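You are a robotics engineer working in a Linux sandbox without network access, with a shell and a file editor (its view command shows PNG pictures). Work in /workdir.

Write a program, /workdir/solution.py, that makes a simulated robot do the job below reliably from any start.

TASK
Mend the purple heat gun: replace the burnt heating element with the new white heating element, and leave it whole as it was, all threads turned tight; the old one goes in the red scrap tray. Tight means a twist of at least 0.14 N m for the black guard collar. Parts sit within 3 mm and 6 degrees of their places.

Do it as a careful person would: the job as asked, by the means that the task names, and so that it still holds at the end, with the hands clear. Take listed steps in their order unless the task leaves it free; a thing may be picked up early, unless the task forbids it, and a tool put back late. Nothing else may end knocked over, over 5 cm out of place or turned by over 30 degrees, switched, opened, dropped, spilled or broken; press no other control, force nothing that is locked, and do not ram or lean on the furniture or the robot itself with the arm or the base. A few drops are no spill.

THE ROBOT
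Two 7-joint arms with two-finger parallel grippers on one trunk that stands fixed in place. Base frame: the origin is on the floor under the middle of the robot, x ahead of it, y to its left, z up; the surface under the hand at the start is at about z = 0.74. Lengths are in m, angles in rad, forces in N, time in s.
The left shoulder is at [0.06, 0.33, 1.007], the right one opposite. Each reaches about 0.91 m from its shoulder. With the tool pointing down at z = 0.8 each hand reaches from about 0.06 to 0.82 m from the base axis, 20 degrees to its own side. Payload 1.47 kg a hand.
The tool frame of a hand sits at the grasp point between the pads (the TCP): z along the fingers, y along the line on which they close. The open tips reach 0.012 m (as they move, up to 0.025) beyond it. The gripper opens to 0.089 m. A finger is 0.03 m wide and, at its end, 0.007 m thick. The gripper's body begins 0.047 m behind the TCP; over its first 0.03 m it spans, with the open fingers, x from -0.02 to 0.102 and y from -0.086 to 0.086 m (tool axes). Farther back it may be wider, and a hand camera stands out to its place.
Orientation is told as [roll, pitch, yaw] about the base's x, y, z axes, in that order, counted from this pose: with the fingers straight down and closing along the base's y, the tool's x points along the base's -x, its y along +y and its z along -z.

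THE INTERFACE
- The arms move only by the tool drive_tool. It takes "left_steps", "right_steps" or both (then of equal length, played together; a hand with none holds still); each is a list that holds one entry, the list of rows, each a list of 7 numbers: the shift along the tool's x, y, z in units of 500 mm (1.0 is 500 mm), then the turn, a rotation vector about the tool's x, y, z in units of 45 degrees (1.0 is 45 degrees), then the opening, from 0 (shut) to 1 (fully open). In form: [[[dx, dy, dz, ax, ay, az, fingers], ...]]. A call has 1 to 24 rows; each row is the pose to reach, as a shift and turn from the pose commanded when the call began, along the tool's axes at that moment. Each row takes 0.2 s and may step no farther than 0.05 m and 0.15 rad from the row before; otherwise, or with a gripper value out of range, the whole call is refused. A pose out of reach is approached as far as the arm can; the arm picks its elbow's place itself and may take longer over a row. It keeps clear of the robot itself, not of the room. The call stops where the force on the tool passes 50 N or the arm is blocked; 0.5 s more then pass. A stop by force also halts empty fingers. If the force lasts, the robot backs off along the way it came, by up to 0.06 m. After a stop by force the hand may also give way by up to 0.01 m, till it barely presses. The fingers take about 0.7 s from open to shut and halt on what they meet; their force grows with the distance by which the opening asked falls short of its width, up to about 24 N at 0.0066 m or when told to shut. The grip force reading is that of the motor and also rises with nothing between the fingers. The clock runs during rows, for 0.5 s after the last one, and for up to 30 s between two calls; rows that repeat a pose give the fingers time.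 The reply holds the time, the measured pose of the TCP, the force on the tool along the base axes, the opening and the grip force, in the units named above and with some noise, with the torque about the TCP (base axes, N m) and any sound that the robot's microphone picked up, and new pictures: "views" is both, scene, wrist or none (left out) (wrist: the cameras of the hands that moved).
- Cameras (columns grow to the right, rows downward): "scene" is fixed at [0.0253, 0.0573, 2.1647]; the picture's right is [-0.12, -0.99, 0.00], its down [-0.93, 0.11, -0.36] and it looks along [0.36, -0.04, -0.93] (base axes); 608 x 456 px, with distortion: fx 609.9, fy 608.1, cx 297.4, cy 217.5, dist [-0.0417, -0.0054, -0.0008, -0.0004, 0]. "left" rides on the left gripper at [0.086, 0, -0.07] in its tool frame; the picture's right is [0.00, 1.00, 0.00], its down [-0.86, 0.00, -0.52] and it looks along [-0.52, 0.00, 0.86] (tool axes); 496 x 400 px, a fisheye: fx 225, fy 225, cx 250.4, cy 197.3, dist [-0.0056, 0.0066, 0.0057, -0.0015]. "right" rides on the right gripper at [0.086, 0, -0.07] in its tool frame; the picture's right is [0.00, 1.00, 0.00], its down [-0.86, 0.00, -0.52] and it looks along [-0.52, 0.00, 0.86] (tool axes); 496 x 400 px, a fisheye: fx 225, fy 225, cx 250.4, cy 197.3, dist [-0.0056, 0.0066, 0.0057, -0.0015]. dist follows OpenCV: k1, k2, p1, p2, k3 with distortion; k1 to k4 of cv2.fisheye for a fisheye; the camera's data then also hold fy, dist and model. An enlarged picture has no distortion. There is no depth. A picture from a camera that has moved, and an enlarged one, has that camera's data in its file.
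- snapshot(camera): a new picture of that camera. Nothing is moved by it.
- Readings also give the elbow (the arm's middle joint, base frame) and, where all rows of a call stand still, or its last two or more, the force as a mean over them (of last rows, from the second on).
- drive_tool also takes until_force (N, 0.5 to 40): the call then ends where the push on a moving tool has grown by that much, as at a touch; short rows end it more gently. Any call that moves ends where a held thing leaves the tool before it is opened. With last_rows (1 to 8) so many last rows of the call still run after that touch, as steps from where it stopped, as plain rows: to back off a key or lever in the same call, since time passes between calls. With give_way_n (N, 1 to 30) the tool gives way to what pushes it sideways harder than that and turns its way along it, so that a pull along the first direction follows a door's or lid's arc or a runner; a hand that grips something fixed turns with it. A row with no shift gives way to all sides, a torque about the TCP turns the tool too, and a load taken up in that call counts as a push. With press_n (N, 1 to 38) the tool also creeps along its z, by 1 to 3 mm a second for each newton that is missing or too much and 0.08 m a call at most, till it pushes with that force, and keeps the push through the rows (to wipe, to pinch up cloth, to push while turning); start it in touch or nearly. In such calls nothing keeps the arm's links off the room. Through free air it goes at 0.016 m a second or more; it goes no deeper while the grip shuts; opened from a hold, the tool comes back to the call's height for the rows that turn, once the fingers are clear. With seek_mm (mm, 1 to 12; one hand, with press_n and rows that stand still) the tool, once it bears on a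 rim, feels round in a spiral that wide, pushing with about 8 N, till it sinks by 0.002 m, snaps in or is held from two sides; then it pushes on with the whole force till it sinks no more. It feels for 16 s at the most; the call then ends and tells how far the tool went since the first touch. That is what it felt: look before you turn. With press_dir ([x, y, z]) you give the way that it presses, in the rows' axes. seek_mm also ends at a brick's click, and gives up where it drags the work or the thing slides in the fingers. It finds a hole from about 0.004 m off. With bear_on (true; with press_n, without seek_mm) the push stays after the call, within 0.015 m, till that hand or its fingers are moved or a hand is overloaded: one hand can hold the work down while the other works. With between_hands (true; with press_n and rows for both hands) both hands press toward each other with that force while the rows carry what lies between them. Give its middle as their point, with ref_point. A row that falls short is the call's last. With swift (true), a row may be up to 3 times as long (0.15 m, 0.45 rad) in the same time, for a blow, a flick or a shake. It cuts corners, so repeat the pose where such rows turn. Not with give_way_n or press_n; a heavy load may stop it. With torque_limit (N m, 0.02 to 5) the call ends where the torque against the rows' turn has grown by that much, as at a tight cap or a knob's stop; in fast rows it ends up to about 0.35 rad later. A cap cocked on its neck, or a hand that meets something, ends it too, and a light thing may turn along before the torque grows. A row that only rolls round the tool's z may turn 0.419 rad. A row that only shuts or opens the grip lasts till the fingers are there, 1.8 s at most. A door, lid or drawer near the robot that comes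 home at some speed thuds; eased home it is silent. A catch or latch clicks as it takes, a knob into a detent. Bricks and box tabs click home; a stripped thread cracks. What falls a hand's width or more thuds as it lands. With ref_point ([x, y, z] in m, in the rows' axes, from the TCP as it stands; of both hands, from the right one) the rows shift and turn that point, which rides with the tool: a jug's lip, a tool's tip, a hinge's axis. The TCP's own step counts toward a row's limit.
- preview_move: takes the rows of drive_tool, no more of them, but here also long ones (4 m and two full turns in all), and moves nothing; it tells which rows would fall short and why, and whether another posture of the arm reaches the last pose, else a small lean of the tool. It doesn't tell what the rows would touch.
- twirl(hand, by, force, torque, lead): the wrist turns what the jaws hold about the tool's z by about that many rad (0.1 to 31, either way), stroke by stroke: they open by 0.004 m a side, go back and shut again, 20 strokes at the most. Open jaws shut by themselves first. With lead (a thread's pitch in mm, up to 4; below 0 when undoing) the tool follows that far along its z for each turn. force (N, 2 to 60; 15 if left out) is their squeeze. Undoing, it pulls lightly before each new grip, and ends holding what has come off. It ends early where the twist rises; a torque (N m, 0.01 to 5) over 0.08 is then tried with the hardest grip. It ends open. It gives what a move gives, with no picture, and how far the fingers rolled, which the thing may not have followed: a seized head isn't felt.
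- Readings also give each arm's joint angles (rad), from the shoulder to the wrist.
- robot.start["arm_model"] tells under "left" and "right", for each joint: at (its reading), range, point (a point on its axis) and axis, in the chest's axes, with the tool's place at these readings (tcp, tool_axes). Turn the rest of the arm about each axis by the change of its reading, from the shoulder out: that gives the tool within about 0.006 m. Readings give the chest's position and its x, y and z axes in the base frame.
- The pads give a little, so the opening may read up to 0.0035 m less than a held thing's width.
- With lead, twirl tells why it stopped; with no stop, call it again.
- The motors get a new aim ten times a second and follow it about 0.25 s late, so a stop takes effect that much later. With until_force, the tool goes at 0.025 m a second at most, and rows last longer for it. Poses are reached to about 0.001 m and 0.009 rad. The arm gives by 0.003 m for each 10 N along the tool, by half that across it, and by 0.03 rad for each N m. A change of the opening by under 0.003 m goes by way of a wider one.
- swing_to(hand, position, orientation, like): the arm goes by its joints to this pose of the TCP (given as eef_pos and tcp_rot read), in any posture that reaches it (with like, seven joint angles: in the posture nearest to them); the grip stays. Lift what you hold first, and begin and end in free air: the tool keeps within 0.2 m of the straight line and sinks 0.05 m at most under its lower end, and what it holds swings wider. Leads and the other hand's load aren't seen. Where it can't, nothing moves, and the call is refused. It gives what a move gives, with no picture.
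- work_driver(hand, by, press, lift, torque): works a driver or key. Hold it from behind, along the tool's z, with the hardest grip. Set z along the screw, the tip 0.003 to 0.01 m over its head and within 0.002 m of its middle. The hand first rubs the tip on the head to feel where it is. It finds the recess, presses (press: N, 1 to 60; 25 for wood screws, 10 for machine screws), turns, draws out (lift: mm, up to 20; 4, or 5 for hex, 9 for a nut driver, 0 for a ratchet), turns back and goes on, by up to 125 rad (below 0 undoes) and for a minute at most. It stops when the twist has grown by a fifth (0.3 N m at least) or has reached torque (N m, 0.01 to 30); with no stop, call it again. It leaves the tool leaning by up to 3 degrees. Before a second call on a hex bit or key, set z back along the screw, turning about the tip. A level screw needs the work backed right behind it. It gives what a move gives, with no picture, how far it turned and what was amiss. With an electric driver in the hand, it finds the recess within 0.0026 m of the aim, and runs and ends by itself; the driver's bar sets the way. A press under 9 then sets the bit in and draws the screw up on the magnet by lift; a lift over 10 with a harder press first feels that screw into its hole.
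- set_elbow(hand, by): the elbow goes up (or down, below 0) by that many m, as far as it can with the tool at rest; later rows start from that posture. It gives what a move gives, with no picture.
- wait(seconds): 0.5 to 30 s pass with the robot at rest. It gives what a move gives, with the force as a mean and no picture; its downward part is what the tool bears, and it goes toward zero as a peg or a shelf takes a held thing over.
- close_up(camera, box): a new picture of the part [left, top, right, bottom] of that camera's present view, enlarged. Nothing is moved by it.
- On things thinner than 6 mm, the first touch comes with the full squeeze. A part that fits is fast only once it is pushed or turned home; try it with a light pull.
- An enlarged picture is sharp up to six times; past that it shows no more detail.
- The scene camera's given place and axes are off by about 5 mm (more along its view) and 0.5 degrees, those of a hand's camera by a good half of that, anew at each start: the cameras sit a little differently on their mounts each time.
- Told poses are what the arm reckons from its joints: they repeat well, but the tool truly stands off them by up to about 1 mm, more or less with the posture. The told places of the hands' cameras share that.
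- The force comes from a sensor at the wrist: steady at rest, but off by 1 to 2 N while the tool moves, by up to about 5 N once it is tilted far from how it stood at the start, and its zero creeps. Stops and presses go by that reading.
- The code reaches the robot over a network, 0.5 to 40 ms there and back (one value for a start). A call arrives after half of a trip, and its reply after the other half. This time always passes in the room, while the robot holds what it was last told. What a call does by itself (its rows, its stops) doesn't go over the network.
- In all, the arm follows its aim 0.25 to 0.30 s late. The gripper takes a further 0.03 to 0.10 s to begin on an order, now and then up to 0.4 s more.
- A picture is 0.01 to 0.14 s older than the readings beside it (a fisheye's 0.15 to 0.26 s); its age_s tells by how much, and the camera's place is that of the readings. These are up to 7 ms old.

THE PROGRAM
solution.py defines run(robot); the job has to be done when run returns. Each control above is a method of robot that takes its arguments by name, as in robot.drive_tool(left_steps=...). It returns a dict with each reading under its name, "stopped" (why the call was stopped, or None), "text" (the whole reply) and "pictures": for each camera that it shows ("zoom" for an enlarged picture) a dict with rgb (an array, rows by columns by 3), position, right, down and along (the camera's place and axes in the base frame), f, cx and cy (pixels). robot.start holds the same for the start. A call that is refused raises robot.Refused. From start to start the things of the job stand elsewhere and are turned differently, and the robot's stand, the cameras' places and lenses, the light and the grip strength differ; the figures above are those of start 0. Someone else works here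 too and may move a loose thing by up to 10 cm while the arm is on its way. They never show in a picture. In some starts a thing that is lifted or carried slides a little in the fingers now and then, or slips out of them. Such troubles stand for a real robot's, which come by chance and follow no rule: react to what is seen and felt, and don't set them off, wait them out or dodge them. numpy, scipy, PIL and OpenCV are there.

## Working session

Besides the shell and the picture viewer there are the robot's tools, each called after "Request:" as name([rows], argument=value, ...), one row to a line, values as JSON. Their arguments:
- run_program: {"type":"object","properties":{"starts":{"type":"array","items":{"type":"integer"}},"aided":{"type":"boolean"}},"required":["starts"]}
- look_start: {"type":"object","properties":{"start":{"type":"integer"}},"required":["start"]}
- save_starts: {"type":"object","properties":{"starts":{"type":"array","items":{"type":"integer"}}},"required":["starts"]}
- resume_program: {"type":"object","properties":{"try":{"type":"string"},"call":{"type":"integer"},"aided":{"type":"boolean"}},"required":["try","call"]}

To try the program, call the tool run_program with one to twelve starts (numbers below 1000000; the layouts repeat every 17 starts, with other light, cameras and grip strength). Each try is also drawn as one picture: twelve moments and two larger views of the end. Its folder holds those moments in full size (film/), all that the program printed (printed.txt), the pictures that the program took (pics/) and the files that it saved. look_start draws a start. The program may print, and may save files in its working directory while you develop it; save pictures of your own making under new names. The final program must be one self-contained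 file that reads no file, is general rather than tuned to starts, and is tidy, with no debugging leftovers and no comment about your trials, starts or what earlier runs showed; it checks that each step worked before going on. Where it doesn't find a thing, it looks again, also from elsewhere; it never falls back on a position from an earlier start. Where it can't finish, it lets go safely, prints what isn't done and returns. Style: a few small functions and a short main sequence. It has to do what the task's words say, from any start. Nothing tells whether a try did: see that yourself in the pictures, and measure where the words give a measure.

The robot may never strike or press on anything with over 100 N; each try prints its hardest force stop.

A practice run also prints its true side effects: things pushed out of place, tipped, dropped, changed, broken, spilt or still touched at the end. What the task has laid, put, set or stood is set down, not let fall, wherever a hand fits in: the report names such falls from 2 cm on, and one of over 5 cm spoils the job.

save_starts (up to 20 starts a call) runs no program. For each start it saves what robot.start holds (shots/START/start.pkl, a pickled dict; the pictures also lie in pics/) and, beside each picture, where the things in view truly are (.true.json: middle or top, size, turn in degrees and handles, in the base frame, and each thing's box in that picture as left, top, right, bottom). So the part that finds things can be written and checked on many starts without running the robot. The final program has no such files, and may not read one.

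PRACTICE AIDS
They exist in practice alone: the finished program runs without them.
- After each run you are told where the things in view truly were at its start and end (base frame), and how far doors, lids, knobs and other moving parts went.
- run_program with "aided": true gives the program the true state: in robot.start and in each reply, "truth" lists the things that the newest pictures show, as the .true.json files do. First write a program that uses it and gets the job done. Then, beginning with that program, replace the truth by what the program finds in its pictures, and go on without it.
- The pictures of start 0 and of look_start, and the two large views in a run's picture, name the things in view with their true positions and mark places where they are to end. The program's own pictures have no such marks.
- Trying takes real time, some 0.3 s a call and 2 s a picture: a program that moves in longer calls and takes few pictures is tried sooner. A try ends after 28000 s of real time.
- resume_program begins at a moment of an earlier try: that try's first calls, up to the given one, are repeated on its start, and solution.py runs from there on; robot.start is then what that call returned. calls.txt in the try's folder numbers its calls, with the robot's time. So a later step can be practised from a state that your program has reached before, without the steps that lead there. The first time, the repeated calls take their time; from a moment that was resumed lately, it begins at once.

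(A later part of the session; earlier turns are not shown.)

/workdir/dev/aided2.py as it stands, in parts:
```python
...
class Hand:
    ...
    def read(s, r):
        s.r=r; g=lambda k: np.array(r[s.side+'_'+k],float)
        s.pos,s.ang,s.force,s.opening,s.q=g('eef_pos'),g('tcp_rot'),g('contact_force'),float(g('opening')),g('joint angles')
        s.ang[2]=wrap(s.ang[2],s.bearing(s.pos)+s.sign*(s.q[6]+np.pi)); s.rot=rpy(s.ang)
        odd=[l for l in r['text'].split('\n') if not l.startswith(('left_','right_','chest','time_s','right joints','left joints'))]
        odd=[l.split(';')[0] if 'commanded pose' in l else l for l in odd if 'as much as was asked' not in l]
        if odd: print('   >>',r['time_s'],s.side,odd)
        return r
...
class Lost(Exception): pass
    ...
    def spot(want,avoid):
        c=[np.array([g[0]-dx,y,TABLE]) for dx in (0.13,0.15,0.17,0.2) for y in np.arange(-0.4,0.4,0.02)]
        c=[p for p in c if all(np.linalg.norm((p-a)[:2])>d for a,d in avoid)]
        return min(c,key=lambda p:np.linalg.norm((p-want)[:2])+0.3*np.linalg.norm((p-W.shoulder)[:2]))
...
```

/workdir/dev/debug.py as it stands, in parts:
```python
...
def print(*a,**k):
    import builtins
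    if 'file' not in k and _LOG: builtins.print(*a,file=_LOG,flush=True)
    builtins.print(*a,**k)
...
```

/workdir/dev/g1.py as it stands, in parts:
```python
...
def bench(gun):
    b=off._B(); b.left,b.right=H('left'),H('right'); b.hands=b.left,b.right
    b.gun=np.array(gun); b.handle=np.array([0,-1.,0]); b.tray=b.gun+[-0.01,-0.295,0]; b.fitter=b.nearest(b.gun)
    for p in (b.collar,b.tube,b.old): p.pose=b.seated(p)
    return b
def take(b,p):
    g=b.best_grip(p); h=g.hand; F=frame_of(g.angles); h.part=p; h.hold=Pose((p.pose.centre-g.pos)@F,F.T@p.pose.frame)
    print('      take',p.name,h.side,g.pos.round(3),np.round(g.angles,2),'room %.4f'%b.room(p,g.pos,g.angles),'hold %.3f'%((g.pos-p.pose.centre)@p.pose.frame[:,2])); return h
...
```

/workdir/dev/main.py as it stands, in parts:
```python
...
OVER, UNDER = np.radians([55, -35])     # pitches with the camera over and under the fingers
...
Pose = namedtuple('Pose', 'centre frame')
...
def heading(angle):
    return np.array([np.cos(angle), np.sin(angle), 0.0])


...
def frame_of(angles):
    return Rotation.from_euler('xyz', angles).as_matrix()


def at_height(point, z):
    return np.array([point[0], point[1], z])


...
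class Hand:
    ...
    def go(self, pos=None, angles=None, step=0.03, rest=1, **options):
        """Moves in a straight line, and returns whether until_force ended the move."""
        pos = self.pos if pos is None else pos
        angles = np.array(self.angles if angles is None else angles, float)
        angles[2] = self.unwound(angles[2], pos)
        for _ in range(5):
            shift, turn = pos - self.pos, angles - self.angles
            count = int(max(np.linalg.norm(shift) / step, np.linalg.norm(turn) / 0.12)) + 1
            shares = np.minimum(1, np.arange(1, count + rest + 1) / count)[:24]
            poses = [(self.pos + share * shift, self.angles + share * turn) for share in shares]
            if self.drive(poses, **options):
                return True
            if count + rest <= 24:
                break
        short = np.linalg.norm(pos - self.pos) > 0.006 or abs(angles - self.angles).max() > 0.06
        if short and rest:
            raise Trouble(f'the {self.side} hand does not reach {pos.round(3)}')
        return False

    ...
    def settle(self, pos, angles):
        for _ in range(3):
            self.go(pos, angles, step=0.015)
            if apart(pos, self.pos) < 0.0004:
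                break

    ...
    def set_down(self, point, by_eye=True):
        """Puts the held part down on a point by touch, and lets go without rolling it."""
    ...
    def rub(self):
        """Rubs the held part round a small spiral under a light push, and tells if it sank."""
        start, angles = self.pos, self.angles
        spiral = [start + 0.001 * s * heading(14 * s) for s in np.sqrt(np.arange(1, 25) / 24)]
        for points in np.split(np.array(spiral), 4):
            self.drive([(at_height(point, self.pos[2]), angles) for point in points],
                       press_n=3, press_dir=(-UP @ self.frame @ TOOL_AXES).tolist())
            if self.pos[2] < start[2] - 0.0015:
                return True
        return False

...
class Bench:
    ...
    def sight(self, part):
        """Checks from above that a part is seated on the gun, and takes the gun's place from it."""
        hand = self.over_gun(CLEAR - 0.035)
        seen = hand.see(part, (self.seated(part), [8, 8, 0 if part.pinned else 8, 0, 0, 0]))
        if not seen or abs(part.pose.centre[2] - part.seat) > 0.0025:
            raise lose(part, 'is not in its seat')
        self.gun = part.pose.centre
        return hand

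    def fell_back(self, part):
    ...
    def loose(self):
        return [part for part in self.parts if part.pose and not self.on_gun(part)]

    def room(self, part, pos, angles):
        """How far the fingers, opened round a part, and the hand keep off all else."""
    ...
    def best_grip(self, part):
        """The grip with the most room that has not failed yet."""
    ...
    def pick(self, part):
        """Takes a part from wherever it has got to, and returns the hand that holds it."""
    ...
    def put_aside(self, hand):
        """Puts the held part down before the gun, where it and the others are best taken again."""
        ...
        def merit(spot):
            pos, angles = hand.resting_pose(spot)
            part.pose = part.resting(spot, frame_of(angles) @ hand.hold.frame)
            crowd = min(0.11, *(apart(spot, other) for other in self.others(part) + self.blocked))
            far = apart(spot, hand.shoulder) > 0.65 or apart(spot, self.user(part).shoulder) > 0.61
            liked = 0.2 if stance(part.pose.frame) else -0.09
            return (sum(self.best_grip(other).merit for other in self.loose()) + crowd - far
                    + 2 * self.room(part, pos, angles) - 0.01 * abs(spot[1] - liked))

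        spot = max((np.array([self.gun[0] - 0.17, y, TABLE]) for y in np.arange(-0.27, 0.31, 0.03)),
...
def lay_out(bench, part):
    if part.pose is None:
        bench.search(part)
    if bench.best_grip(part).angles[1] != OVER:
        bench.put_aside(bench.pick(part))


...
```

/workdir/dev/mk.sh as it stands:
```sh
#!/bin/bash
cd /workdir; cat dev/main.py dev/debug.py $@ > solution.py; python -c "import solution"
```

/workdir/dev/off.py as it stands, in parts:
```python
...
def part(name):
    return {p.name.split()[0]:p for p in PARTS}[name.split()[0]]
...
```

```bash
cd /workdir; ls runs | tail -30; grep -v "^   travel\|patch\|^   >>" runs/033_start84/log.txt | cut -c1-230 | sed -n 1,140p
```

```text
031_start60
031_start61
031_start62
031_start63
031_start64
031_start65
031_start66
031_start67
031_start69
031_start70
031_start72
031_start73
032_start65
032_start74
032_start75
032_start76
032_start77
032_start78
033_start79
033_start80
033_start81
033_start82
033_start83
033_start84
033_start85
033_start86
033_start87
033_start88
033_start89
033_start90
== step 0 find the heat gun and the tray call 4 t 2.0
001 t7 r tube 1.30 [0.6441, -0.0286, 0.8997] d[-2.1 47.   0.7] [-0.  0.  0.] err [-0.9  1.4  0.7] tilt 0 yaw -90.0 | 1s find_nozzle<survey
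002 t21 l tube 1.48 [0.6402, -0.0311, 0.9026] d[-3.9 -2.5  3.6] [-0.  0.  0.] err [-4.8 -1.1  3.6] tilt 0 yaw -90.0 | 1s calibrate<survey
003 t24 l tube 1.42 [0.6414, -0.0332, 0.9029] d[-2.7 -4.6  3.9] [-0.  0.  0.] err [-3.6 -3.2  3.9] tilt 0 yaw -90.0 | 1s calibrate<survey
004 t26 l tube 1.52 [0.643, -0.0344, 0.9025] d[-1.1 -5.7  3.5] [-0.  0.  0.] err [-2.  -4.4  3.5] tilt 0 yaw -90.0 | 1s calibrate<survey
   cal left [ 0.644 -0.03   0.932] [ 1.1  1.9 -5.1] [ 0.04 -0.01  0.01]
005 t42 r tube 1.54 [0.6488, -0.0302, 0.9073] d[4.3 0.1 8.3] [-0.  0.  0.] err [ 3.8 -0.2  8.3] tilt 0 yaw -90.0 | 1s calibrate<survey
006 t46 r tube 1.47 [0.646, -0.0246, 0.9073] d[1.4 5.7 8.3] [-0.  0.  0.] err [1.  5.4 8.3] tilt 0 yaw -90.0 | 1s calibrate<survey
007 t51 r tube 1.42 [0.6401, -0.0279, 0.9075] d[-4.4  2.3  8.5] [-0.  0.  0.] err [-4.9  2.1  8.5] tilt 0 yaw -90.0 | 1s calibrate<survey
008 t54 r tube 1.35 [0.6359, -0.0299, 0.903] d[-8.6  0.3  4. ] [-0.  0.  0.] err [-9.1  0.1  4. ] tilt 0 yaw -90.0 | 1s calibrate<survey
009 t56 r tube 1.38 [0.6367, -0.0257, 0.9032] d[-7.8  4.5  4.2] [-0.  0.  0.] err [-8.3  4.3  4.2] tilt 0 yaw -90.0 | 1s calibrate<survey
010 t59 r tube 1.35 [0.6392, -0.0223, 0.903] d[-5.3  7.9  4. ] [-0.  0.  0.] err [-5.8  7.7  4. ] tilt 0 yaw -90.0 | 1s calibrate<survey
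   cal right [ 0.644 -0.029  0.932] [ 4.7 -0.6 -8.2] [-0.01  0.06 -0.  ]
== step 1 lay out the white element call 42 t 59.1
011 t68 l white  0.34 [0.6574, 0.0354, 0.7511] d[132.9 -35.7  -3.9] [-89.8  -3.8   0. ] err [  65.4 -234.6   -1.9] tilt 90 yaw -44.0 | 5s spy<search<lay_out
012 t68 l white  0.15 [0.6596, 0.0328, 0.7567] d[ 2.2 -2.6  1.7] [-88.4  -3.7   0. ] err [  67.6 -237.2    3.7] tilt 90 yaw -44.0 | 4s spy<search<lay_out
013 t78 l white  0.40 [0.5766, 0.255, 0.7559] d[ 92.  135.    0.9] [-134.1   -4.4    0. ] err [-15.4 -15.    2.9] tilt 90 yaw -44.0 | 5s spy<search<lay_out
014 t78 l white  1.10 [0.5907, 0.2698, 0.7549] d[14.1 14.8 -0.1] [46.7  0.2 -0. ] err [-1.3 -0.2  1.9] tilt 90 yaw -44.0 | 4s spy<search<lay_out
015 t103 l white  0.16 [0.6066, 0.2671, 0.753] d[15.9 -2.7 -2. ] [-164.4   -3.4   -5.5] err [-79.4 -27.9  -0. ] tilt 90 yaw 113.0 | 4s confirm<close_in<pick<lay_out
016 t118 l white  0.79 [0.6846, 0.295, 0.7562] d[93.9 25.2  1.2] [23.7  4.9 -0. ] err [-4.4 -1.   3.2] tilt 90 yaw 113.0 | 5s spy<search<pick<lay_out
017 t118 l white  1.19 [0.6887, 0.2967, 0.7556] d[4.1 1.7 0.6] [23.8  0.1 -0. ] err [-0.3  0.7  2.6] tilt 90 yaw 113.0 | 4s spy<search<pick<lay_out
018 t143 l white  1.37 [0.6892, 0.2958, 0.7543] d[ 0.5 -0.9 -0.7] [ 23.5   0.5 -71.9] err [ 0.2 -0.2  1.3] tilt 90 yaw 113.0 | 4s confirm<close_in<pick<lay_out
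   grasp l white element [0.68, 0.2867, 0.7716] [-0.28  0.    3.55] open 0.0252 load 0.2 room 0.0200 clutter 46
019 t169 l white  1.26 [0.476, -0.0893, 0.8178] d[ 0.9  0.5 13.7] [ -0.1   0.5 124.4] err [-0.   0.7  0.8] tilt 90 yaw -180.0 | 2s measure_hold<set_down<put_aside<lay_out
020 t169 l white  1.25 [0.4759, -0.0893, 0.8184] d[-0.1  0.1  0.6] [-0.1  0.1 -1. ] err [-0.1  0.7  1.4] tilt 90 yaw -180.0 | 1s measure_hold<set_down<put_aside<lay_out
   touch True l [0.4688, -0.1016, 0.771] open 0.0252 set_down<put_aside<lay_out
== step 2 unscrew the collar call 89 t 187.4
021 t204 r tube 1.49 [0.6443, -0.0291, 0.8994] d[-0.2 -0.2  0.4] [-0.  0.  0.] err [-0.7  0.9  0.4] tilt 0 yaw -90.0 | 1s sight<unscrew<pick<take_off
022 t284 r collar 1.06 [0.4724, 0.0914, 0.8194] d[-1.9  1.1 12.9] [ 0.2  0.9 -0. ] err [-0.6  1.4  0.4] tilt 1 yaw -93.0 | 2s measure_hold<set_down<put_aside<take_off
023 t284 r collar 0.95 [0.4724, 0.0915, 0.8196] d[0.1 0.1 0.2] [ 0.2  0.1 -0. ] err [-0.6  1.5  0.6] tilt 1 yaw -93.0 | 1s measure_hold<set_down<put_aside<take_off
   touch True r [0.4765, 0.0885, 0.778] open 0.0516 set_down<put_aside<take_off
== step 3 take off the tube call 116 t 302.0
024 t308 r tube 1.55 [0.6443, -0.0286, 0.8995] d[-0.   0.6  0.2] [0.2 0.6 0. ] err [-1.7  1.4  0.5] tilt 0 yaw -90.0 | 1s confirm<close_in<pick<take_off
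   grasp r tube [0.6443, -0.0286, 0.9165] [ 0.   -0.   -0.12] open 0.0324 load -0.3 room -0.0218 clutter 46
025 t330 r tube 1.48 [0.4767, -0.2087, 0.8349] d[ 2.1 -0.2 10.9] [-0.  -1.2  6.8] err [-0.3  0.3 -0.1] tilt 1 yaw -87.0 | 2s measure_hold<set_down<put_aside<take_off
026 t330 r tube 1.56 [0.4766, -0.2086, 0.8353] d[-0.1  0.1  0.3] [ 0. -0. -0.] err [-0.4  0.4  0.3] tilt 1 yaw -87.0 | 1s measure_hold<set_down<put_aside<take_off
   touch True r [0.4734, -0.2106, 0.7929] open 0.0315 set_down<put_aside<take_off
== step 4 put the burnt element in the tray call 141 t 349.1
027 t381 r burnt  0.82 [0.6436, -0.0285, 0.8898] d[-0.9  0.5  0.3] [ 0.2 -0.2  0. ] err [-0.4  1.5 -0.2] tilt 0 yaw -90.0 | 1s confirm<close_in<pick<fetch<scrap
   grasp r burnt element [0.6338, -0.0285, 0.9158] [-0.01 -0.61 -0.  ] open 0.0261 load -0.9 room -0.0233 clutter 46
028 t425 r burnt  0.79 [0.6341, -0.3165, 0.8212] d[-2.   0.6 12.6] [-0.6  0.8  0.2] err [0.1 1.5 1.2] tilt 90 yaw 180.0 | 4s measure_hold<set_down<scrap
029 t425 r burnt  0.87 [0.634, -0.3166, 0.8214] d[-0.2 -0.1  0.2] [ 0.1 -0.2 -0.7] err [-0.   1.4  1.4] tilt 90 yaw 180.0 | 1s measure_hold<set_down<scrap
   touch True r [0.6372, -0.344, 0.772] open 0.0261 set_down<scrap
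030 t440 r burnt  0.99 [0.636, -0.3178, 0.7587] d[0.4 0.  3.7] [90.1 -0.   0.8] err [0.  1.2 1.7] tilt 90 yaw -180.0 | 4s confirm<scrap
== step 5 plug in the white element call 190 t 449.3
031 t462 r white  1.13 [0.478, -0.0874, 0.7542] d[ 3.5  1.9 -0.8] [ 89.1  -0.4 -56. ] err [-1.   2.6  1.2] tilt 90 yaw 180.0 | 4s confirm<close_in<pick<fetch<plug_in
   grasp r white element [0.4825, -0.0995, 0.7716] [-0.28  0.   -1.59] open 0.0252 load -0.6 room 0.0200 clutter 46
032 t486 r white  0.68 [0.4744, -0.0864, 0.814] d[-0.3  3.6  9.7] [ -0.5  -0.9 140. ] err [-0.6  5.6  4. ] tilt 85 yaw 178.0 | 4s measure_hold<set_down<put_aside<fetch<plug_in
033 t486 r white  1.08 [0.4751, -0.0901, 0.8107] d[ 0.7 -3.7 -3.3] [-2.9  2.4  6.1] err [0.1 1.9 0.7] tilt 85 yaw 178.0 | 1s measure_hold<set_down<put_aside<fetch<plug_in
   touch True r [0.4697, -0.1042, 0.7775] open 0.0255 set_down<put_aside<fetch<plug_in
034 t516 r white  1.09 [0.4723, -0.0899, 0.7542] d[-3.  -0.  -0.8] [88.8 -0.5 -1.5] err [0.3 2.1 1.2] tilt 90 yaw 179.0 | 4s confirm<close_in<pick<fetch<plug_in
   grasp r white element [0.472, -0.1019, 0.7711] [ 0.    0.   -1.59] open 0.0261 load -0.7 room 0.0200 clutter 46
035 t528 r white  0.91 [0.4738, -0.0895, 0.8173] d[-0.7  0.1 13.4] [ 0.3 -0.3  0. ] err [-0.2  2.5  0.3] tilt 89 yaw -180.0 | 2s measure_hold<set_down<put_aside<fetch<plug_in
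036 t528 r white  0.96 [0.4738, -0.0893, 0.8177] d[0.  0.2 0.4] [ 0.1 -0.1  1.8] err [-0.2  2.7  0.7] tilt 89 yaw -180.0 | 1s measure_hold<set_down<put_aside<fetch<plug_in
   touch True r [0.4755, -0.1029, 0.7708] open 0.0255 set_down<put_aside<fetch<plug_in
037 t544 r white  1.12 [0.4753, -0.0902, 0.7539] d[ 0.5  0.  -1.1] [ 89.4  -0.5 -10.7] err [0.3 2.8 0.9] tilt 90 yaw 180.0 | 4s confirm<close_in<pick<fetch<plug_in
   grasp r white element [0.4752, -0.1022, 0.7708] [-0.01 -0.   -1.58] open 0.0255 load -0.7 room 0.0200 clutter 46
038 t556 r white  0.94 [0.4733, -0.0907, 0.8167] d[-0.8 -0.2 13. ] [  0.   -0.4 170. ] err [0.3 2.3 0.7] tilt 90 yaw -180.0 | 3s measure_hold<set_down<put_aside<fetch<plug_in
039 t556 r white  1.02 [0.473, -0.0905, 0.8181] d[-0.4  0.2  1.4] [-0.1 -0.2 -0.2] err [-0.   2.5  1.1] tilt 90 yaw -180.0 | 1s measure_hold<set_down<put_aside<fetch<plug_in
   touch True r [0.4755, -0.1017, 0.7711] open 0.0252 set_down<put_aside<fetch<plug_in
040 t573 r white  1.09 [0.4747, -0.09, 0.7536] d[ 0.6  0.  -1.4] [ 90.   -0.5 -10.7] err [0.7 2.  0.6] tilt 90 yaw -180.0 | 4s confirm<close_in<pick<fetch<plug_in
   grasp r white element [0.4747, -0.102, 0.7705] [-0.    0.   -1.58] open 0.0255 load -0.8 room 0.0200 clutter 46
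041 t584 r white  0.90 [0.4725, -0.0894, 0.8176] d[-1.4 -0.1 13.3] [  0.4  -0.5 169.9] err [-0.5  2.6  0.6] tilt 89 yaw -180.0 | 3s measure_hold<set_down<put_aside<fetch<plug_in
042 t584 r white  0.99 [0.4726, -0.0894, 0.8177] d[0.1 0.  0.1] [ 0.1 -0.1  0.8] err [-0.4  2.6  0.7] tilt 89 yaw -180.0 | 1s measure_hold<set_down<put_aside<fetch<plug_in
   touch True r [0.4763, -0.1027, 0.7707] open 0.0252 set_down<put_aside<fetch<plug_in
043 t602 r white  1.09 [0.4752, -0.0906, 0.7536] d[ 0.2  0.3 -1.4] [ 90.   -0.4 -10.5] err [0.2 2.4 0.6] tilt 90 yaw -180.0 | 4s confirm<close_in<pick<fetch<plug_in
   grasp r white element [0.4752, -0.1026, 0.7705] [ 0.01  0.   -1.58] open 0.0255 load -0.6 room 0.0200 clutter 46
044 t614 r white  0.93 [0.4737, -0.0894, 0.8173] d[-0.8  0.2 13.8] [  0.1  -0.4 169.4] err [-0.3  1.6  0.3] tilt 89 yaw -179.0 | 2s measure_hold<set_down<put_aside<fetch<plug_in
045 t614 r white  0.99 [0.4737, -0.089, 0.8176] d[0.  0.4 0.4] [-0.  -0.4 -1.1] err [-0.3  2.   0.6] tilt 89 yaw -180.0 | 1s measure_hold<set_down<put_aside<fetch<plug_in
   touch True r [0.4759, -0.1027, 0.7716] open 0.0255 set_down<put_aside<fetch<plug_in
046 t632 r white  1.10 [0.4746, -0.0902, 0.7537] d[-0.1  0.1 -1.3] [ 90.3  -0.4 -10.4] err [-0.4  2.8  0.7] tilt 90 yaw -180.0 | 4s confirm<close_in<pick<fetch<plug_in
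   grasp r white element [0.4746, -0.1022, 0.7706] [ 0.    0.   -1.57] open 0.0255 load -0.5 room 0.0200 clutter 46
047 t643 r white  0.91 [0.4735, -0.0897, 0.815] d[-1.1 -0.3 11.1] [  0.   -0.4 169.7] err [-0.5  1.3  0. ] tilt 90 yaw -180.0 | 3s measure_hold<set_down<put_aside<fetch<plug_in
048 t643 r white  1.01 [0.4733, -0.0893, 0.8156] d[-0.2  0.4  0.5] [-0.2 -0.4 -0.8] err [-0.7  2.7  0.6] tilt 90 yaw -180.0 | 1s measure_hold<set_down<put_aside<fetch<plug_in
   touch True r [0.4759, -0.1021, 0.7727] open 0.0252 set_down<put_aside<fetch<plug_in
049 t661 r white  1.11 [0.4745, -0.0902, 0.7532] d[-0.   0.2 -1.8] [ 90.1  -0.3 -10. ] err [-0.5  2.8  0.2] tilt 90 yaw -180.0 | 4s confirm<close_in<pick<fetch<plug_in
   grasp r white element [0.4746, -0.1022, 0.7702] [ 0.    0.   -1.57] open 0.0252 load -0.7 room 0.0200 clutter 46
050 t675 r white  0.95 [0.4733, -0.0907, 0.8178] d[-0.9 -0.7 13.8] [ -0.2  -0.5 169.9] err [ 0.3  1.3 -0.2] tilt 90 yaw -180.0 | 3s measure_hold<set_down<put_aside<fetch<plug_in
051 t675 r white  0.99 [0.4732, -0.0902, 0.8185] d[-0.1  0.5  0.7] [ 0.1 -0.4 -0.6] err [0.2 2.8 1.5] tilt 90 yaw -180.0 | 1s measure_hold<set_down<put_aside<fetch<plug_in
   touch True r [0.4763, -0.1021, 0.7705] open 0.0252 set_down<put_aside<fetch<plug_in
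052 t693 r white  1.10 [0.4751, -0.0897, 0.7535] d[-0.2  0.3 -1.5] [ 89.5  -0.4 -10.5] err [0.1 2.3 0.5] tilt 90 yaw 180.0 | 4s confirm<close_in<pick<fetch<plug_in
   grasp r white element [0.475, -0.1017, 0.7704] [-0.   -0.   -1.58] open 0.0252 load -0.5 room 0.0200 clutter 46
053 t705 r white  0.90 [0.4734, -0.0899, 0.8177] d[-0.9 -0.2 13.9] [ -0.2  -0.2 169.6] err [-0.6  2.1  0.7] tilt 90 yaw -180.0 | 3s measure_hold<set_down<put_aside<fetch<plug_in
054 t705 r white  0.99 [0.4733, -0.0896, 0.818] d[-0.1  0.2  0.3] [-0.4 -0.1 -0.7] err [-0.7  2.4  1. ] tilt 89 yaw -180.0 | 1s measure_hold<set_down<put_aside<fetch<plug_in
   touch True r [0.4759, -0.1024, 0.7704] open 0.0252 set_down<put_aside<fetch<plug_in
TROUBLE ('the white element does not come to lie handy',) fetch<plug_in call 321
Trouble: the white element does not come to lie handy
== step 5 plug in the white element call 324 t 724.8
055 t734 r white  1.12 [0.4747, -0.0904, 0.7537] d[ 0.1  0.  -1.3] [ 89.8  -0.3 -11.3] err [-0.3  2.6  0.7] tilt 90 yaw -180.0 | 4s confirm<close_in<pick<fetch<plug_in
   grasp r white element [0.4747, -0.1024, 0.7706] [-0.    0.   -1.58] open 0.0255 load -0.4 room 0.0200 clutter 46
056 t746 r white  0.93 [0.4741, -0.0899, 0.8181] d[-0.6  0.2 13.7] [  0.4  -0.1 169.1] err [0.1 2.1 1.1] tilt 90 yaw -180.0 | 3s measure_hold<set_down<put_aside<fetch<plug_in
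057 t746 r white  0.98 [0.474, -0.0899, 0.8182] d[-0.1  0.   0.1] [ 0.1 -0.1  2.1] err [0.  2.1 1.2] tilt 90 yaw -180.0 | 1s measure_hold<set_down<put_aside<fetch<plug_in
   touch True r [0.4752, -0.1017, 0.7703] open 0.0255 set_down<put_aside<fetch<plug_in
058 t764 r white  1.11 [0.4744, -0.0894, 0.7536] d[-0.1  0.1 -1.4] [ 89.6  -0.4 -11.8] err [-0.6  2.6  0.6] tilt 90 yaw -180.0 | 4s confirm<close_in<pick<fetch<plug_in
   grasp r white element [0.4743, -0.1014, 0.7706] [-0.01 -0.   -1.57] open 0.0252 load -0.5 room 0.0200 clutter 46
059 t778 r white  0.96 [0.4731, -0.091, 0.8178] d[-0.9 -0.8 13.6] [ -0.5  -0.4 168.2] err [0.1 2.  0.8] tilt 90 yaw -180.0 | 4s measure_hold<set_down<put_aside<fetch<plug_in
060 t778 r white  1.02 [0.473, -0.0907, 0.8182] d[-0.1  0.4  0.4] [ 0.1 -0.3  0.1] err [0.  2.3 1.2] tilt 90 yaw -180.0 | 1s measure_hold<set_down<put_aside<fetch<plug_in
   touch True r [0.4758, -0.1011, 0.7704] open 0.0252 set_down<put_aside<fetch<plug_in
061 t796 r white  1.07 [0.4741, -0.0899, 0.7538] d[-0.5 -0.1 -1.2] [ 90.   -0.3 -10.9] err [-0.9  2.1  0.8] tilt 90 yaw -180.0 | 4s confirm<close_in<pick<fetch<plug_in
   grasp r white element [0.4741, -0.1019, 0.7708] [-0.    0.   -1.57] open 0.0252 load -0.6 room 0.0200 clutter 46
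062 t808 r white  0.93 [0.4733, -0.0899, 0.8169] d[-1.2 -0.1 13.1] [ -0.1  -0.  169.3] err [ 0.3  2.1 -0.1] tilt 90 yaw -180.0 | 4s measure_hold<set_down<put_aside<fetch<plug_in
063 t808 r white  1.00 [0.4731, -0.0897, 0.8173] d[-0.2  0.2  0.4] [-0.2 -0.2  0.7] err [0.1 2.3 0.3] tilt 90 yaw -180.0 | 1s measure_hold<set_down<put_aside<fetch<plug_in
   touch True r [0.4751, -0.1022, 0.771] open 0.0252 set_down<put_aside<fetch<plug_in
064 t826 r white  1.11 [0.4739, -0.0898, 0.7536] d[-0.2 -0.3 -1.4] [ 89.8  -0.4 -11.1] err [-0.1  2.2  0.6] tilt 90 yaw -180.0 | 4s confirm<close_in<pick<fetch<plug_in
   grasp r white element [0.4739, -0.1018, 0.7705] [-0.    0.   -1.57] open 0.0255 load -0.6 room 0.0200 clutter 46
065 t840 r white  0.86 [0.4729, -0.0899, 0.8176] d[-1.4 -0.3 13.5] [  0.2  -0.  168.8] err [-0.1  2.1  0.6] tilt 90 yaw -180.0 | 3s measure_hold<set_down<put_aside<fetch<plug_in
066 t840 r white  1.00 [0.4729, -0.0898, 0.8177] d[0.  0.1 0.2] [ 0.4 -0.   2.1] err [-0.1  2.2  0.7] tilt 90 yaw -180.0 | 1s measure_hold<set_down<put_aside<fetch<plug_in
   touch True r [0.4759, -0.102, 0.7702] open 0.0255 set_down<put_aside<fetch<plug_in
067 t858 r white  1.08 [0.4705, -0.0904, 0.7534] d[-4.1 -0.  -1.6] [90.1 -0.4 11.9] err [-0.5  2.6  0.4] tilt 90 yaw -180.0 | 4s confirm<close_in<pick<fetch<plug_in
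   grasp r white element [0.4705, -0.1024, 0.7704] [ 0.01  0.   -1.57] open 0.0252 load -0.9 room 0.0200 clutter 46
068 t872 r white  0.95 [0.4733, -0.0901, 0.8172] d[-1.1 -0.3 13.9] [  -0.    -0.1 -168.6] err [0.3 1.9 0.2] tilt 90 yaw -180.0 | 3s measure_hold<set_down<put_aside<fetch<plug_in
069 t872 r white  1.02 [0.4731, -0.09, 0.8175] d[-0.2  0.2  0.3] [-0.3 -0.  -0.2] err [0.1 2.  0.5] tilt 90 yaw -180.0 | 1s measure_hold<set_down<put_aside<fetch<plug_in
   touch True r [0.476, -0.1012, 0.7707] open 0.0252 set_down<put_aside<fetch<plug_in
070 t890 r white  1.12 [0.4747, -0.0895, 0.7538] d[ 0.   0.2 -1.2] [89.6 -0.5 11.5] err [-0.3  2.5  0.8] tilt 90 yaw 180.0 | 4s confirm<close_in<pick<fetch<plug_in
   grasp r white element [0.4746, -0.1015, 0.7707] [ 0.    0.   -1.58] open 0.0252 load -0.7 room 0.0200 clutter 46
071 t902 r white  0.93 [0.4732, -0.0899, 0.8181] d[-1.2  0.2 13.3] [  -0.2   -0.1 -168.7] err [0.2 2.1 0.1] tilt 90 yaw 180.0 | 3s measure_hold<set_down<put_aside<fetch<plug_in
072 t902 r white  0.99 [0.4731, -0.09, 0.8181] d[-0.1 -0.   0. ] [-0.2  0.  -0.3] err [0.1 2.  1.1] tilt 90 yaw 180.0 | 1s measure_hold<set_down<put_aside<fetch<plug_in
   touch True r [0.4761, -0.1018, 0.771] open 0.0252 set_down<put_aside<fetch<plug_in
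073 t919 r white  1.10 [0.4751, -0.0893, 0.7535] d[ 0.3  0.2 -1.5] [90.1 -0.4 11.4] err [0.1 2.7 0.5] tilt 90 yaw -180.0 | 4s confirm<close_in<pick<fetch<plug_in
   grasp r white element [0.4751, -0.1013, 0.7704] [ 0.    0.   -1.57] open 0.0252 load -1.0 room 0.0200 clutter 46
074 t933 r white  0.92 [0.4737, -0.0904, 0.8177] d[-0.9 -0.6 13.6] [  -0.    -0.2 -168.6] err [-0.3  2.6  0.7] tilt 90 yaw -180.0 | 2s measure_hold<set_down<put_aside<fetch<plug_in
075 t933 r white  1.01 [0.4736, -0.0901, 0.818] d[-0.1  0.3  0.4] [ 0.  -0.2 -0.2] err [-0.4  2.9  1. ] tilt 90 yaw -180.0 | 1s measure_hold<set_down<put_aside<fetch<plug_in
   touch True r [0.4752, -0.1013, 0.7711] open 0.0252 set_down<put_aside<fetch<plug_in
076 t950 r white  1.14 [0.4739, -0.0897, 0.7534] d[-0.2 -0.1 -1.6] [89.6 -0.4 11.5] err [-0.1  2.3  0.4] tilt 90 yaw 180.0 | 4s confirm<close_in<pick<fetch<plug_in
   grasp r white element [0.4738, -0.1017, 0.7704] [-0.01  0.   -1.58] open 0.0252 load -0.8 room 0.0200 clutter 46
077 t964 r white  0.94 [0.4728, -0.0907, 0.8183] d[-1.7 -0.6 13.9] [  -0.1   -0.1 -168.1] err [-0.2  2.3  0.3] tilt 89 yaw -180.0 | 3s measure_hold<set_down<put_aside<fetch<plug_in
078 t964 r white  1.01 [0.4725, -0.0905, 0.8186] d[-0.2  0.2  0.3] [-0.3 -0.1 -0.5] err [-0.5  2.5  0.6] tilt 89 yaw -180.0 | 1s measure_hold<set_down<put_aside<fetch<plug_in
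   touch True r [0.4758, -0.1017, 0.7704] open 0.0252 set_down<put_aside<fetch<plug_in
TROUBLE ('the white element does not come to lie handy',) fetch<plug_in call 454
Trouble: the white element does not come to lie handy
== step 5 plug in the white element call 457 t 983.4
079 t993 r white  1.11 [0.4746, -0.0901, 0.7538] d[ 0.2  0.2 -1.2] [90.1 -0.4 11.2] err [-0.4  2.9  0.8] tilt 90 yaw -180.0 | 4s confirm<close_in<pick<fetch<plug_in
   grasp r white element [0.4746, -0.1021, 0.7707] [-0.   -0.01 -1.58] open 0.0252 load -0.9 room 0.0200 clutter 46
080 t1006 r white  0.88 [0.4738, -0.0913, 0.8173] d[-0.4 -0.5 13.2] [   0.4   -0.3 -168.3] err [-0.2  1.7  0.3] tilt 90 yaw -180.0 | 2s measure_hold<set_down<put_aside<fetch<plug_in
081 t1006 r white  0.98 [0.4737, -0.0909, 0.8178] d[-0.1  0.4  0.6] [-0.1 -0.2  0.2] err [-0.3  2.1  0.8] tilt 90 yaw -180.0 | 1s measure_hold<set_down<put_aside<fetch<plug_in
   touch True r [0.4757, -0.1013, 0.7713] open 0.0252 set_down<put_aside<fetch<plug_in
082 t1023 r white  1.13 [0.4744, -0.0898, 0.7536] d[ 0.1 -0.1 -1.4] [90.1 -0.3 11.1] err [-0.6  2.2  0.6] tilt 90 yaw -180.0 | 4s confirm<close_in<pick<fetch<plug_in
   grasp r white element [0.4744, -0.1018, 0.7706] [ 0.    0.   -1.57] open 0.0252 load -0.7 room 0.0200 clutter 46
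083 t1035 r white  0.89 [0.4735, -0.0903, 0.8169] d[-0.9 -0.2 13.1] [  -0.    -0.2 -168.9] err [-0.5  1.7 -0.1] tilt 90 yaw -180.0 | 2s measure_hold<set_down<put_aside<fetch<plug_in
084 t1035 r white  1.01 [0.4734, -0.09, 0.8173] d[-0.1  0.3  0.4] [-0.1 -0.2  0.6] err [-0.6  2.   0.3] tilt 90 yaw -180.0 | 1s measure_hold<set_down<put_aside<fetch<plug_in
```

```bash
cd /workdir; cat dev/g1.py; cat dev/f10.py
```

```text
from off import *
import off, pickle, json, glob
class H:
    def __init__(s,side): s.side=side; s.sign=1 if side=='left' else -1; s.shoulder=np.array([0.06,0.33*s.sign,1.007]); s.pos=np.zeros(3); s.angles=np.zeros(3); s.part=None
    yaw_at=M.Hand.yaw_at; resting_pose=M.Hand.resting_pose
    def set_down(s,spot):
        pos,a=s.resting_pose(spot); s.part.pose=s.part.resting(spot,frame_of(a)@s.hold.frame); print('      set',s.part.name,s.side,spot.round(3),np.round(a,2)); s.part=None
def bench(gun):
    b=off._B(); b.left,b.right=H('left'),H('right'); b.hands=b.left,b.right
    b.gun=np.array(gun); b.handle=np.array([0,-1.,0]); b.tray=b.gun+[-0.01,-0.295,0]; b.fitter=b.nearest(b.gun)
    for p in (b.collar,b.tube,b.old): p.pose=b.seated(p)
    return b
def take(b,p):
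    g=b.best_grip(p); h=g.hand; F=frame_of(g.angles); h.part=p; h.hold=Pose((p.pose.centre-g.pos)@F,F.T@p.pose.frame)
    print('      take',p.name,h.side,g.pos.round(3),np.round(g.angles,2),'room %.4f'%b.room(p,g.pos,g.angles),'hold %.3f'%((g.pos-p.pose.centre)@p.pose.frame[:,2])); return h
for n in range(17):
    T={}
    for f in glob.glob(f'/workdir/shots/{n}/pics/*.true.json'):
        d=json.load(open(f)); L=d if isinstance(d,list) else d.get('things',d)
        for t in L: T.setdefault(t['name'],t)
    b=bench(T['steel nozzle tube']['centre'])
    if 'white heating element' not in T: print(n,'no white'); continue
    w=T['white heating element']; yaw=np.radians(w['yaw']-90)
    b.new.pose=Pose(np.array(w['centre']),frame_of([0,np.pi/2,yaw]))
    c=b.gun+[-0.01,0.21,0]; t=np.arange(-0.034,0.035,0.002)
    b.clutter=[(c[0]+x,c[1]+y,0.001,0.758) for x in t for y in t]
    print(n,b.gun,w['centre'],w['yaw'])
    t0=time.time()
    if b.best_grip(b.new).angles[1]!=OVER: b.put_aside(take(b,b.new))
    h=b.fitter; h.part=b.collar; h.hold=Pose(np.array([0,0,-0.021]),np.eye(3)); b.put_aside(h)
    b.put_aside(take(b,b.tube)); take(b,b.new); print('      %.1fs'%(time.time()-t0))
from off import *
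import re
from multiprocessing import Pool
def job(f):
    L=open(f).read().split('== step 6')
    if len(L)<2: return
    L=L[1].split('\n'); w=t=aim=last=None; n=0
    for l in L:
        m=re.match(r'(\d+) t\d+ . (\w+) +([\d.]+) (\[.*?\]) .*\| \d+s (.*)',l)
        if m and m[2]=='white' and m[5].startswith('sight') and w is None: w=load(f.replace('log.txt',m[1]+'_white.pkl'))
        if m and m[2]=='tube' and m[5].startswith('sight') and t is None: t=load(f.replace('log.txt',m[1]+'_tube.pkl'))
        if 'aim' in l and aim is None: aim=np.array(eval(re.search(r'\[.*?\]',l)[0]))
        if 'touch' in l and '>>' not in l and t is None: last=np.array(eval(re.search(r'\[.*?\]',l)[0])); n+=1
    if not w or not t or aim is None: return
    W=w['out'][0][1][0]; T=t['out'][0][1][0]
    g=Pose(*w['guesses'][0][0]); s,free=best_fits(w,part('white'),[(g,[8,8,4,0,0,0])])[0]
    return f[5:-8],n,((W-T)[:2]*1000).round(1),((free.centre-T)[:2]*1000).round(1),round((free.centre[2]-0.8895)*1000,1),round((T[2]-0.899)*1000,1),((last-aim)[:2]*1000).round(1)
if __name__=='__main__':
    with Pool(2) as P: R=[r for r in P.map(job,[f for f in sorted(glob.glob('runs/0[23]*/log.txt')) if f>'runs/029']) if r]
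    for r in R: print(*r)
    for k in (2,3,4,5,6): print(k,np.mean([r[k] for r in R],0),np.std([r[k] for r in R],0))
```

```bash
cd /workdir; python - <<'E'
import re
s=open('dev/main.py').read()
def rep(a,b):
    global s
    assert s.count(a)==1,(a,s.count(a)); s=s.replace(a,b)
rep('''    if bench.best_grip(part).angles[1] != OVER:
        bench.put_aside(bench.pick(part))
''','''    for _ in range(3):
        if bench.best_grip(part).angles[1] != OVER:
            bench.put_aside(bench.pick(part))
''')
rep('''            return (sum(self.best_grip(other).merit for other in self.loose()) + crowd - far
                    + 2 * self.room(part, pos, angles) - 0.01 * abs(spot[1] - liked))
''','''            grips = [self.best_grip(other) for other in self.loose()]
            return (sum(grip.merit + 0.05 * (grip.angles[1] == OVER) for grip in grips) + crowd
                    + 2 * self.room(part, pos, angles) - 0.01 * abs(spot[1] - liked) - far)
''')
rep('''        start, angles = self.pos, self.angles
        spiral = [start + 0.001 * s * heading(14 * s) for s in np.sqrt(np.arange(1, 25) / 24)]
''','''        start, angles, radius = self.pos, self.angles, 0.001 if self.part.pinned else 0.0014
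        spiral = [start + radius * s * heading(14 * s) for s in np.sqrt(np.arange(1, 25) / 24)]
''')
rep('''                return True
        return False

    def sink(''','''                return True
        self.go(at_height(start, self.pos[2]), angles)
        return False

    def sink(''')
rep('''        """Checks from above that a part is seated on the gun, and takes the gun's place from it."""
''','''        """Checks from above that a part is seated on the gun, and takes the gun's place from it.
        Seen so steeply, an element's rings make it seem a little too near."""
''')
rep('''        self.gun = part.pose.centre
        return hand
''','''        self.gun = part.pose.centre + 0.0005 * part.pinned * hand.frame[:, 0]
        return hand
''')
open('dev/main.py','w').write(s)
g=open('dev/g1.py').read()
g=g.replace('def set_down(s,spot):','def set_down(s,spot,by_eye=True):')
g+='''
print('case 84')
b=bench([0.644,-0.029,0.899]); b.clutter=[]
b.collar.pose=Pose(np.array([0.4765,0.0885,0.755]),np.eye(3)); b.tube.pose=Pose(np.array([0.4734,-0.2106,0.773]),np.eye(3))
b.old.pose=Pose(np.array([0.636,-0.3178,0.757]),frame_of([0,np.pi/2,0]))
b.new.pose=Pose(np.array([0.4746,-0.09,0.753]),frame_of([0,np.pi/2,-np.pi/2]))
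b.put_aside(take(b,b.new)); take(b,b.new)
'''
open('dev/g1.py','w').write(g)
E
dev/mk.sh; python dev/g1.py 2>&1 | tail -130 | cut -c1-120
```

```text
      set white element right [ 0.375 -0.09   0.74 ] [-0.    0.   -1.57]
      set collar left [0.375 0.21  0.74 ] [ 0.  -0.   0.2]
      take tube left [0.545 0.02  0.916] [0.   0.   0.03] room -0.0213 hold 0.017
      set tube left [0.375 0.06  0.74 ] [ 0.  -0.   0.2]
      take white element right [ 0.375 -0.116  0.768] [ 0.    0.96 -1.57] room 0.0200 hold 0.026
      0.9s
2 [0.545 0.07  0.899] [0.359, 0.208, 0.753] 89.0
      take white element right [0.371 0.208 0.77 ] [ 0.    0.   -0.02] room 0.0200 hold 0.012
      set white element right [ 0.375 -0.09   0.74 ] [-0.    0.   -1.57]
      set collar left [0.375 0.21  0.74 ] [ 0.  -0.   0.2]
      take tube left [0.545 0.07  0.916] [0.   0.   0.11] room -0.0213 hold 0.017
      set tube left [0.375 0.06  0.74 ] [ 0.  -0.   0.2]
      take white element right [ 0.375 -0.116  0.768] [ 0.    0.96 -1.57] room 0.0200 hold 0.026
      0.9s
3 [0.645 0.07  0.899] [0.53, 0.375, 0.753] 3.0
      take white element left [0.531 0.363 0.77 ] [ 0.    0.   -1.52] room 0.0200 hold 0.012
      set white element left [ 0.475 -0.09   0.74 ] [-0.    0.   -1.57]
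      set collar left [0.475 0.21  0.74 ] [ 0.  -0.   0.2]
      take tube left [0.645 0.07  0.916] [0.   0.   0.18] room -0.0212 hold 0.017
      set tube left [0.475 0.06  0.74 ] [ 0.  -0.   0.2]
      take white element right [ 0.475 -0.116  0.768] [ 0.    0.96 -1.57] room 0.0200 hold 0.026
      0.9s
4 [ 0.495 -0.08   0.899] [0.387, -0.164, 0.753] -82.0
      take white element right [ 0.375 -0.166  0.77 ] [-0.    0.    0.14] room 0.0200 hold 0.012
      set white element right [ 0.325 -0.09   0.74 ] [-0.    0.    1.57]
      set collar right [0.325 0.21  0.74 ] [ 0.  -0.  -0.2]
      take tube right [ 0.495 -0.08   0.916] [ 0.    0.   -0.08] room -0.0213 hold 0.017
      set tube right [0.325 0.09  0.74 ] [ 0.  -0.  -0.2]
      take white element right [ 0.325 -0.116  0.768] [ 0.    0.96 -1.57] room 0.0200 hold 0.026
      0.9s
5 [ 0.545 -0.03   0.899] [0.438, -0.104, 0.753] 20.0
      take white element right [ 0.435 -0.096  0.77 ] [ 0.    0.   -1.22] room 0.0151 hold -0.008
      set white element right [ 0.375 -0.09   0.74 ] [-0.    0.   -1.57]
      set collar right [0.375 0.18  0.74 ] [ 0.  -0.  -0.2]
      take tube right [ 0.545 -0.03   0.916] [ 0.    0.   -0.05] room -0.0213 hold 0.017
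      set tube right [0.375 0.03  0.74 ] [ 0.  -0.  -0.2]
      take white element right [ 0.375 -0.116  0.768] [ 0.    0.96 -1.57] room 0.0200 hold 0.026
      0.9s
6 [ 0.545 -0.03   0.899] [0.552, 0.113, 0.753] 106.0
      take white element left [0.557 0.114 0.77 ] [0.   0.   0.28] room 0.0020 hold 0.005
      set white element left [ 0.375 -0.09   0.74 ] [-0.    0.   -1.57]
      set collar right [0.375 0.18  0.74 ] [ 0.  -0.  -0.2]
      take tube right [ 0.545 -0.03   0.916] [ 0.    0.   -0.05] room -0.0213 hold 0.017
      set tube right [0.375 0.03  0.74 ] [ 0.  -0.  -0.2]
      take white element right [ 0.375 -0.116  0.768] [ 0.    0.96 -1.57] room 0.0200 hold 0.026
      0.9s
7 [ 0.595 -0.03   0.899] [0.671, 0.193, 0.753] 47.0
      take white element left [0.68  0.185 0.77 ] [ 0.    0.   -0.75] room 0.0200 hold 0.012
      set white element left [ 0.425 -0.09   0.74 ] [-0.    0.   -1.57]
      set collar right [0.425 0.15  0.74 ] [ 0.  -0.  -0.2]
      take tube right [ 0.595 -0.03   0.916] [ 0.    0.   -0.09] room -0.0213 hold 0.017
      set tube right [0.425 0.03  0.74 ] [ 0.  -0.  -0.2]
      take white element right [ 0.425 -0.116  0.768] [ 0.    0.96 -1.57] room 0.0200 hold 0.026
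      0.9s
8 [0.595 0.02  0.899] [0.449, 0.008, 0.753] 141.0
      take white element right [0.457 0.017 0.77 ] [0.   0.   0.89] room 0.0200 hold 0.012
      set white element right [ 0.425 -0.09   0.74 ] [-0.    0.   -1.57]
      set collar left [0.425 0.21  0.74 ] [ 0.  -0.   0.2]
      take tube left [0.595 0.02  0.916] [0.   0.   0.07] room -0.0213 hold 0.017
      set tube left [0.425 0.06  0.74 ] [ 0.  -0.   0.2]
      take white element right [ 0.425 -0.116  0.768] [ 0.    0.96 -1.57] room 0.0200 hold 0.026
      0.9s
9 [0.495 0.07  0.899] [0.517, 0.187, 0.753] -107.0
      take white element left [0.506 0.191 0.77 ] [0.   0.   2.84] room 0.0200 hold 0.012
      set white element left [ 0.325 -0.09   0.74 ] [-0.    0.   -1.57]
      set collar left [0.325 0.21  0.74 ] [ 0.  -0.   0.2]
      take tube left [0.495 0.07  0.916] [0.   0.   0.06] room -0.0213 hold 0.017
      set tube left [0.325 0.06  0.74 ] [ 0.  -0.   0.2]
      take white element right [ 0.325 -0.116  0.768] [ 0.    0.96 -1.57] room 0.0200 hold 0.026
      0.9s
10 [0.595 0.07  0.899] [0.392, 0.207, 0.753] -27.0
      take white element left [0.387 0.196 0.77 ] [ 0.    0.   -2.04] room 0.0200 hold 0.012
      set white element left [ 0.425 -0.09   0.74 ] [-0.    0.   -1.57]
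      set collar left [0.425 0.21  0.74 ] [ 0.  -0.   0.2]
      take tube left [0.595 0.07  0.916] [0.   0.   0.15] room -0.0213 hold 0.017
      set tube left [0.425 0.06  0.74 ] [ 0.  -0.   0.2]
      take white element right [ 0.425 -0.116  0.768] [ 0.    0.96 -1.57] room 0.0200 hold 0.026
      0.9s
11 [ 0.595 -0.08   0.899] [0.727, -0.121, 0.753] -52.0
      take white element right [ 0.718 -0.128  0.77 ] [ 0.    0.   -2.48] room 0.0200 hold 0.012
      set white element right [ 0.425 -0.09   0.74 ] [-0.    0.   -1.57]
      set collar right [0.425 0.15  0.74 ] [ 0.  -0.  -0.2]
      take tube right [ 0.595 -0.08   0.916] [ 0.    0.   -0.16] room -0.0213 hold 0.017
      set tube right [0.425 0.03  0.74 ] [ 0.  -0.  -0.2]
      take white element right [ 0.425 -0.116  0.768] [ 0.    0.96 -1.57] room 0.0200 hold 0.026
      0.9s
12 [ 0.545 -0.03   0.899] [0.537, 0.281, 0.753] -28.0
      take white element left [0.531 0.27  0.77 ] [ 0.    0.   -2.06] room 0.0200 hold 0.012
      set white element left [ 0.375 -0.09   0.74 ] [-0.    0.   -1.57]
      set collar right [0.375 0.18  0.74 ] [ 0.  -0.  -0.2]
      take tube right [ 0.545 -0.03   0.916] [ 0.    0.   -0.05] room -0.0213 hold 0.017
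      set tube right [0.375 0.03  0.74 ] [ 0.  -0.  -0.2]
      take white element right [ 0.375 -0.116  0.768] [ 0.    0.96 -1.57] room 0.0200 hold 0.026
      0.9s
13 [ 0.545 -0.03   0.899] [0.605, 0.202, 0.753] -14.0
      take white element left [0.607 0.21  0.77 ] [ 0.    0.   -1.82] room 0.0044 hold -0.008
      set white element left [ 0.375 -0.09   0.74 ] [-0.    0.   -1.57]
      set collar right [0.375 0.18  0.74 ] [ 0.  -0.  -0.2]
      take tube right [ 0.545 -0.03   0.916] [ 0.    0.   -0.05] room -0.0213 hold 0.017
      set tube right [0.375 0.03  0.74 ] [ 0.  -0.  -0.2]
      take white element right [ 0.375 -0.116  0.768] [ 0.    0.96 -1.57] room 0.0200 hold 0.026
      0.9s
14 [0.595 0.12  0.899] [0.423, 0.183, 0.753] -102.0
      take white element left [0.411 0.185 0.77 ] [0.   0.   2.93] room 0.0200 hold 0.012
      set white element left [ 0.425 -0.09   0.74 ] [-0.    0.   -1.57]
      set collar left [0.425 0.21  0.74 ] [ 0.  -0.   0.2]
      take tube left [0.595 0.12  0.916] [0.   0.   0.23] room -0.0213 hold 0.017
      set tube left [0.425 0.06  0.74 ] [ 0.  -0.   0.2]
      take white element right [ 0.425 -0.116  0.768] [ 0.    0.96 -1.57] room 0.0200 hold 0.026
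      0.9s
15 [0.545 0.02  0.899] [0.423, 0.24, 0.753] -55.0
      take white element left [0.413 0.233 0.77 ] [ 0.    0.   -2.53] room 0.0200 hold 0.012
      set white element left [ 0.375 -0.09   0.74 ] [-0.    0.   -1.57]
      set collar left [0.375 0.21  0.74 ] [ 0.  -0.   0.2]
      take tube left [0.545 0.02  0.916] [0.   0.   0.03] room -0.0213 hold 0.017
      set tube left [0.375 0.06  0.74 ] [ 0.  -0.   0.2]
      take white element right [ 0.375 -0.116  0.768] [ 0.    0.96 -1.57] room 0.0200 hold 0.026
      0.9s
16 [ 0.645 -0.03   0.899] [0.592, 0.27, 0.753] -44.0
      take white element left [0.584 0.261 0.77 ] [ 0.    0.   -2.34] room 0.0197 hold 0.012
      set white element left [ 0.475 -0.09   0.74 ] [-0.    0.   -1.57]
      set collar right [0.475 0.09  0.74 ] [ 0.  -0.  -0.2]
      take tube right [ 0.645 -0.03   0.916] [ 0.    0.   -0.13] room -0.0213 hold 0.017
      set tube right [0.475 0.    0.74 ] [ 0.  -0.  -0.2]
      take white element right [ 0.475 -0.116  0.768] [ 0.    0.96 -1.57] room 0.0200 hold 0.026
      1.0s
case 84
      take white element right [ 0.475 -0.102  0.77 ] [ 0.    0.   -1.57] room 0.0200 hold 0.012
      set white element right [0.474 0.    0.74 ] [-0.    0.   -1.57]
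      take white element right [ 0.474 -0.026  0.768] [ 0.    0.96 -1.57] room 0.0106 hold 0.026
```

```bash
cd /workdir; cp dev/main.py dev/main_v11.py; dev/mk.sh; awk 'length>100' dev/main.py
```

```text
(no output)
```

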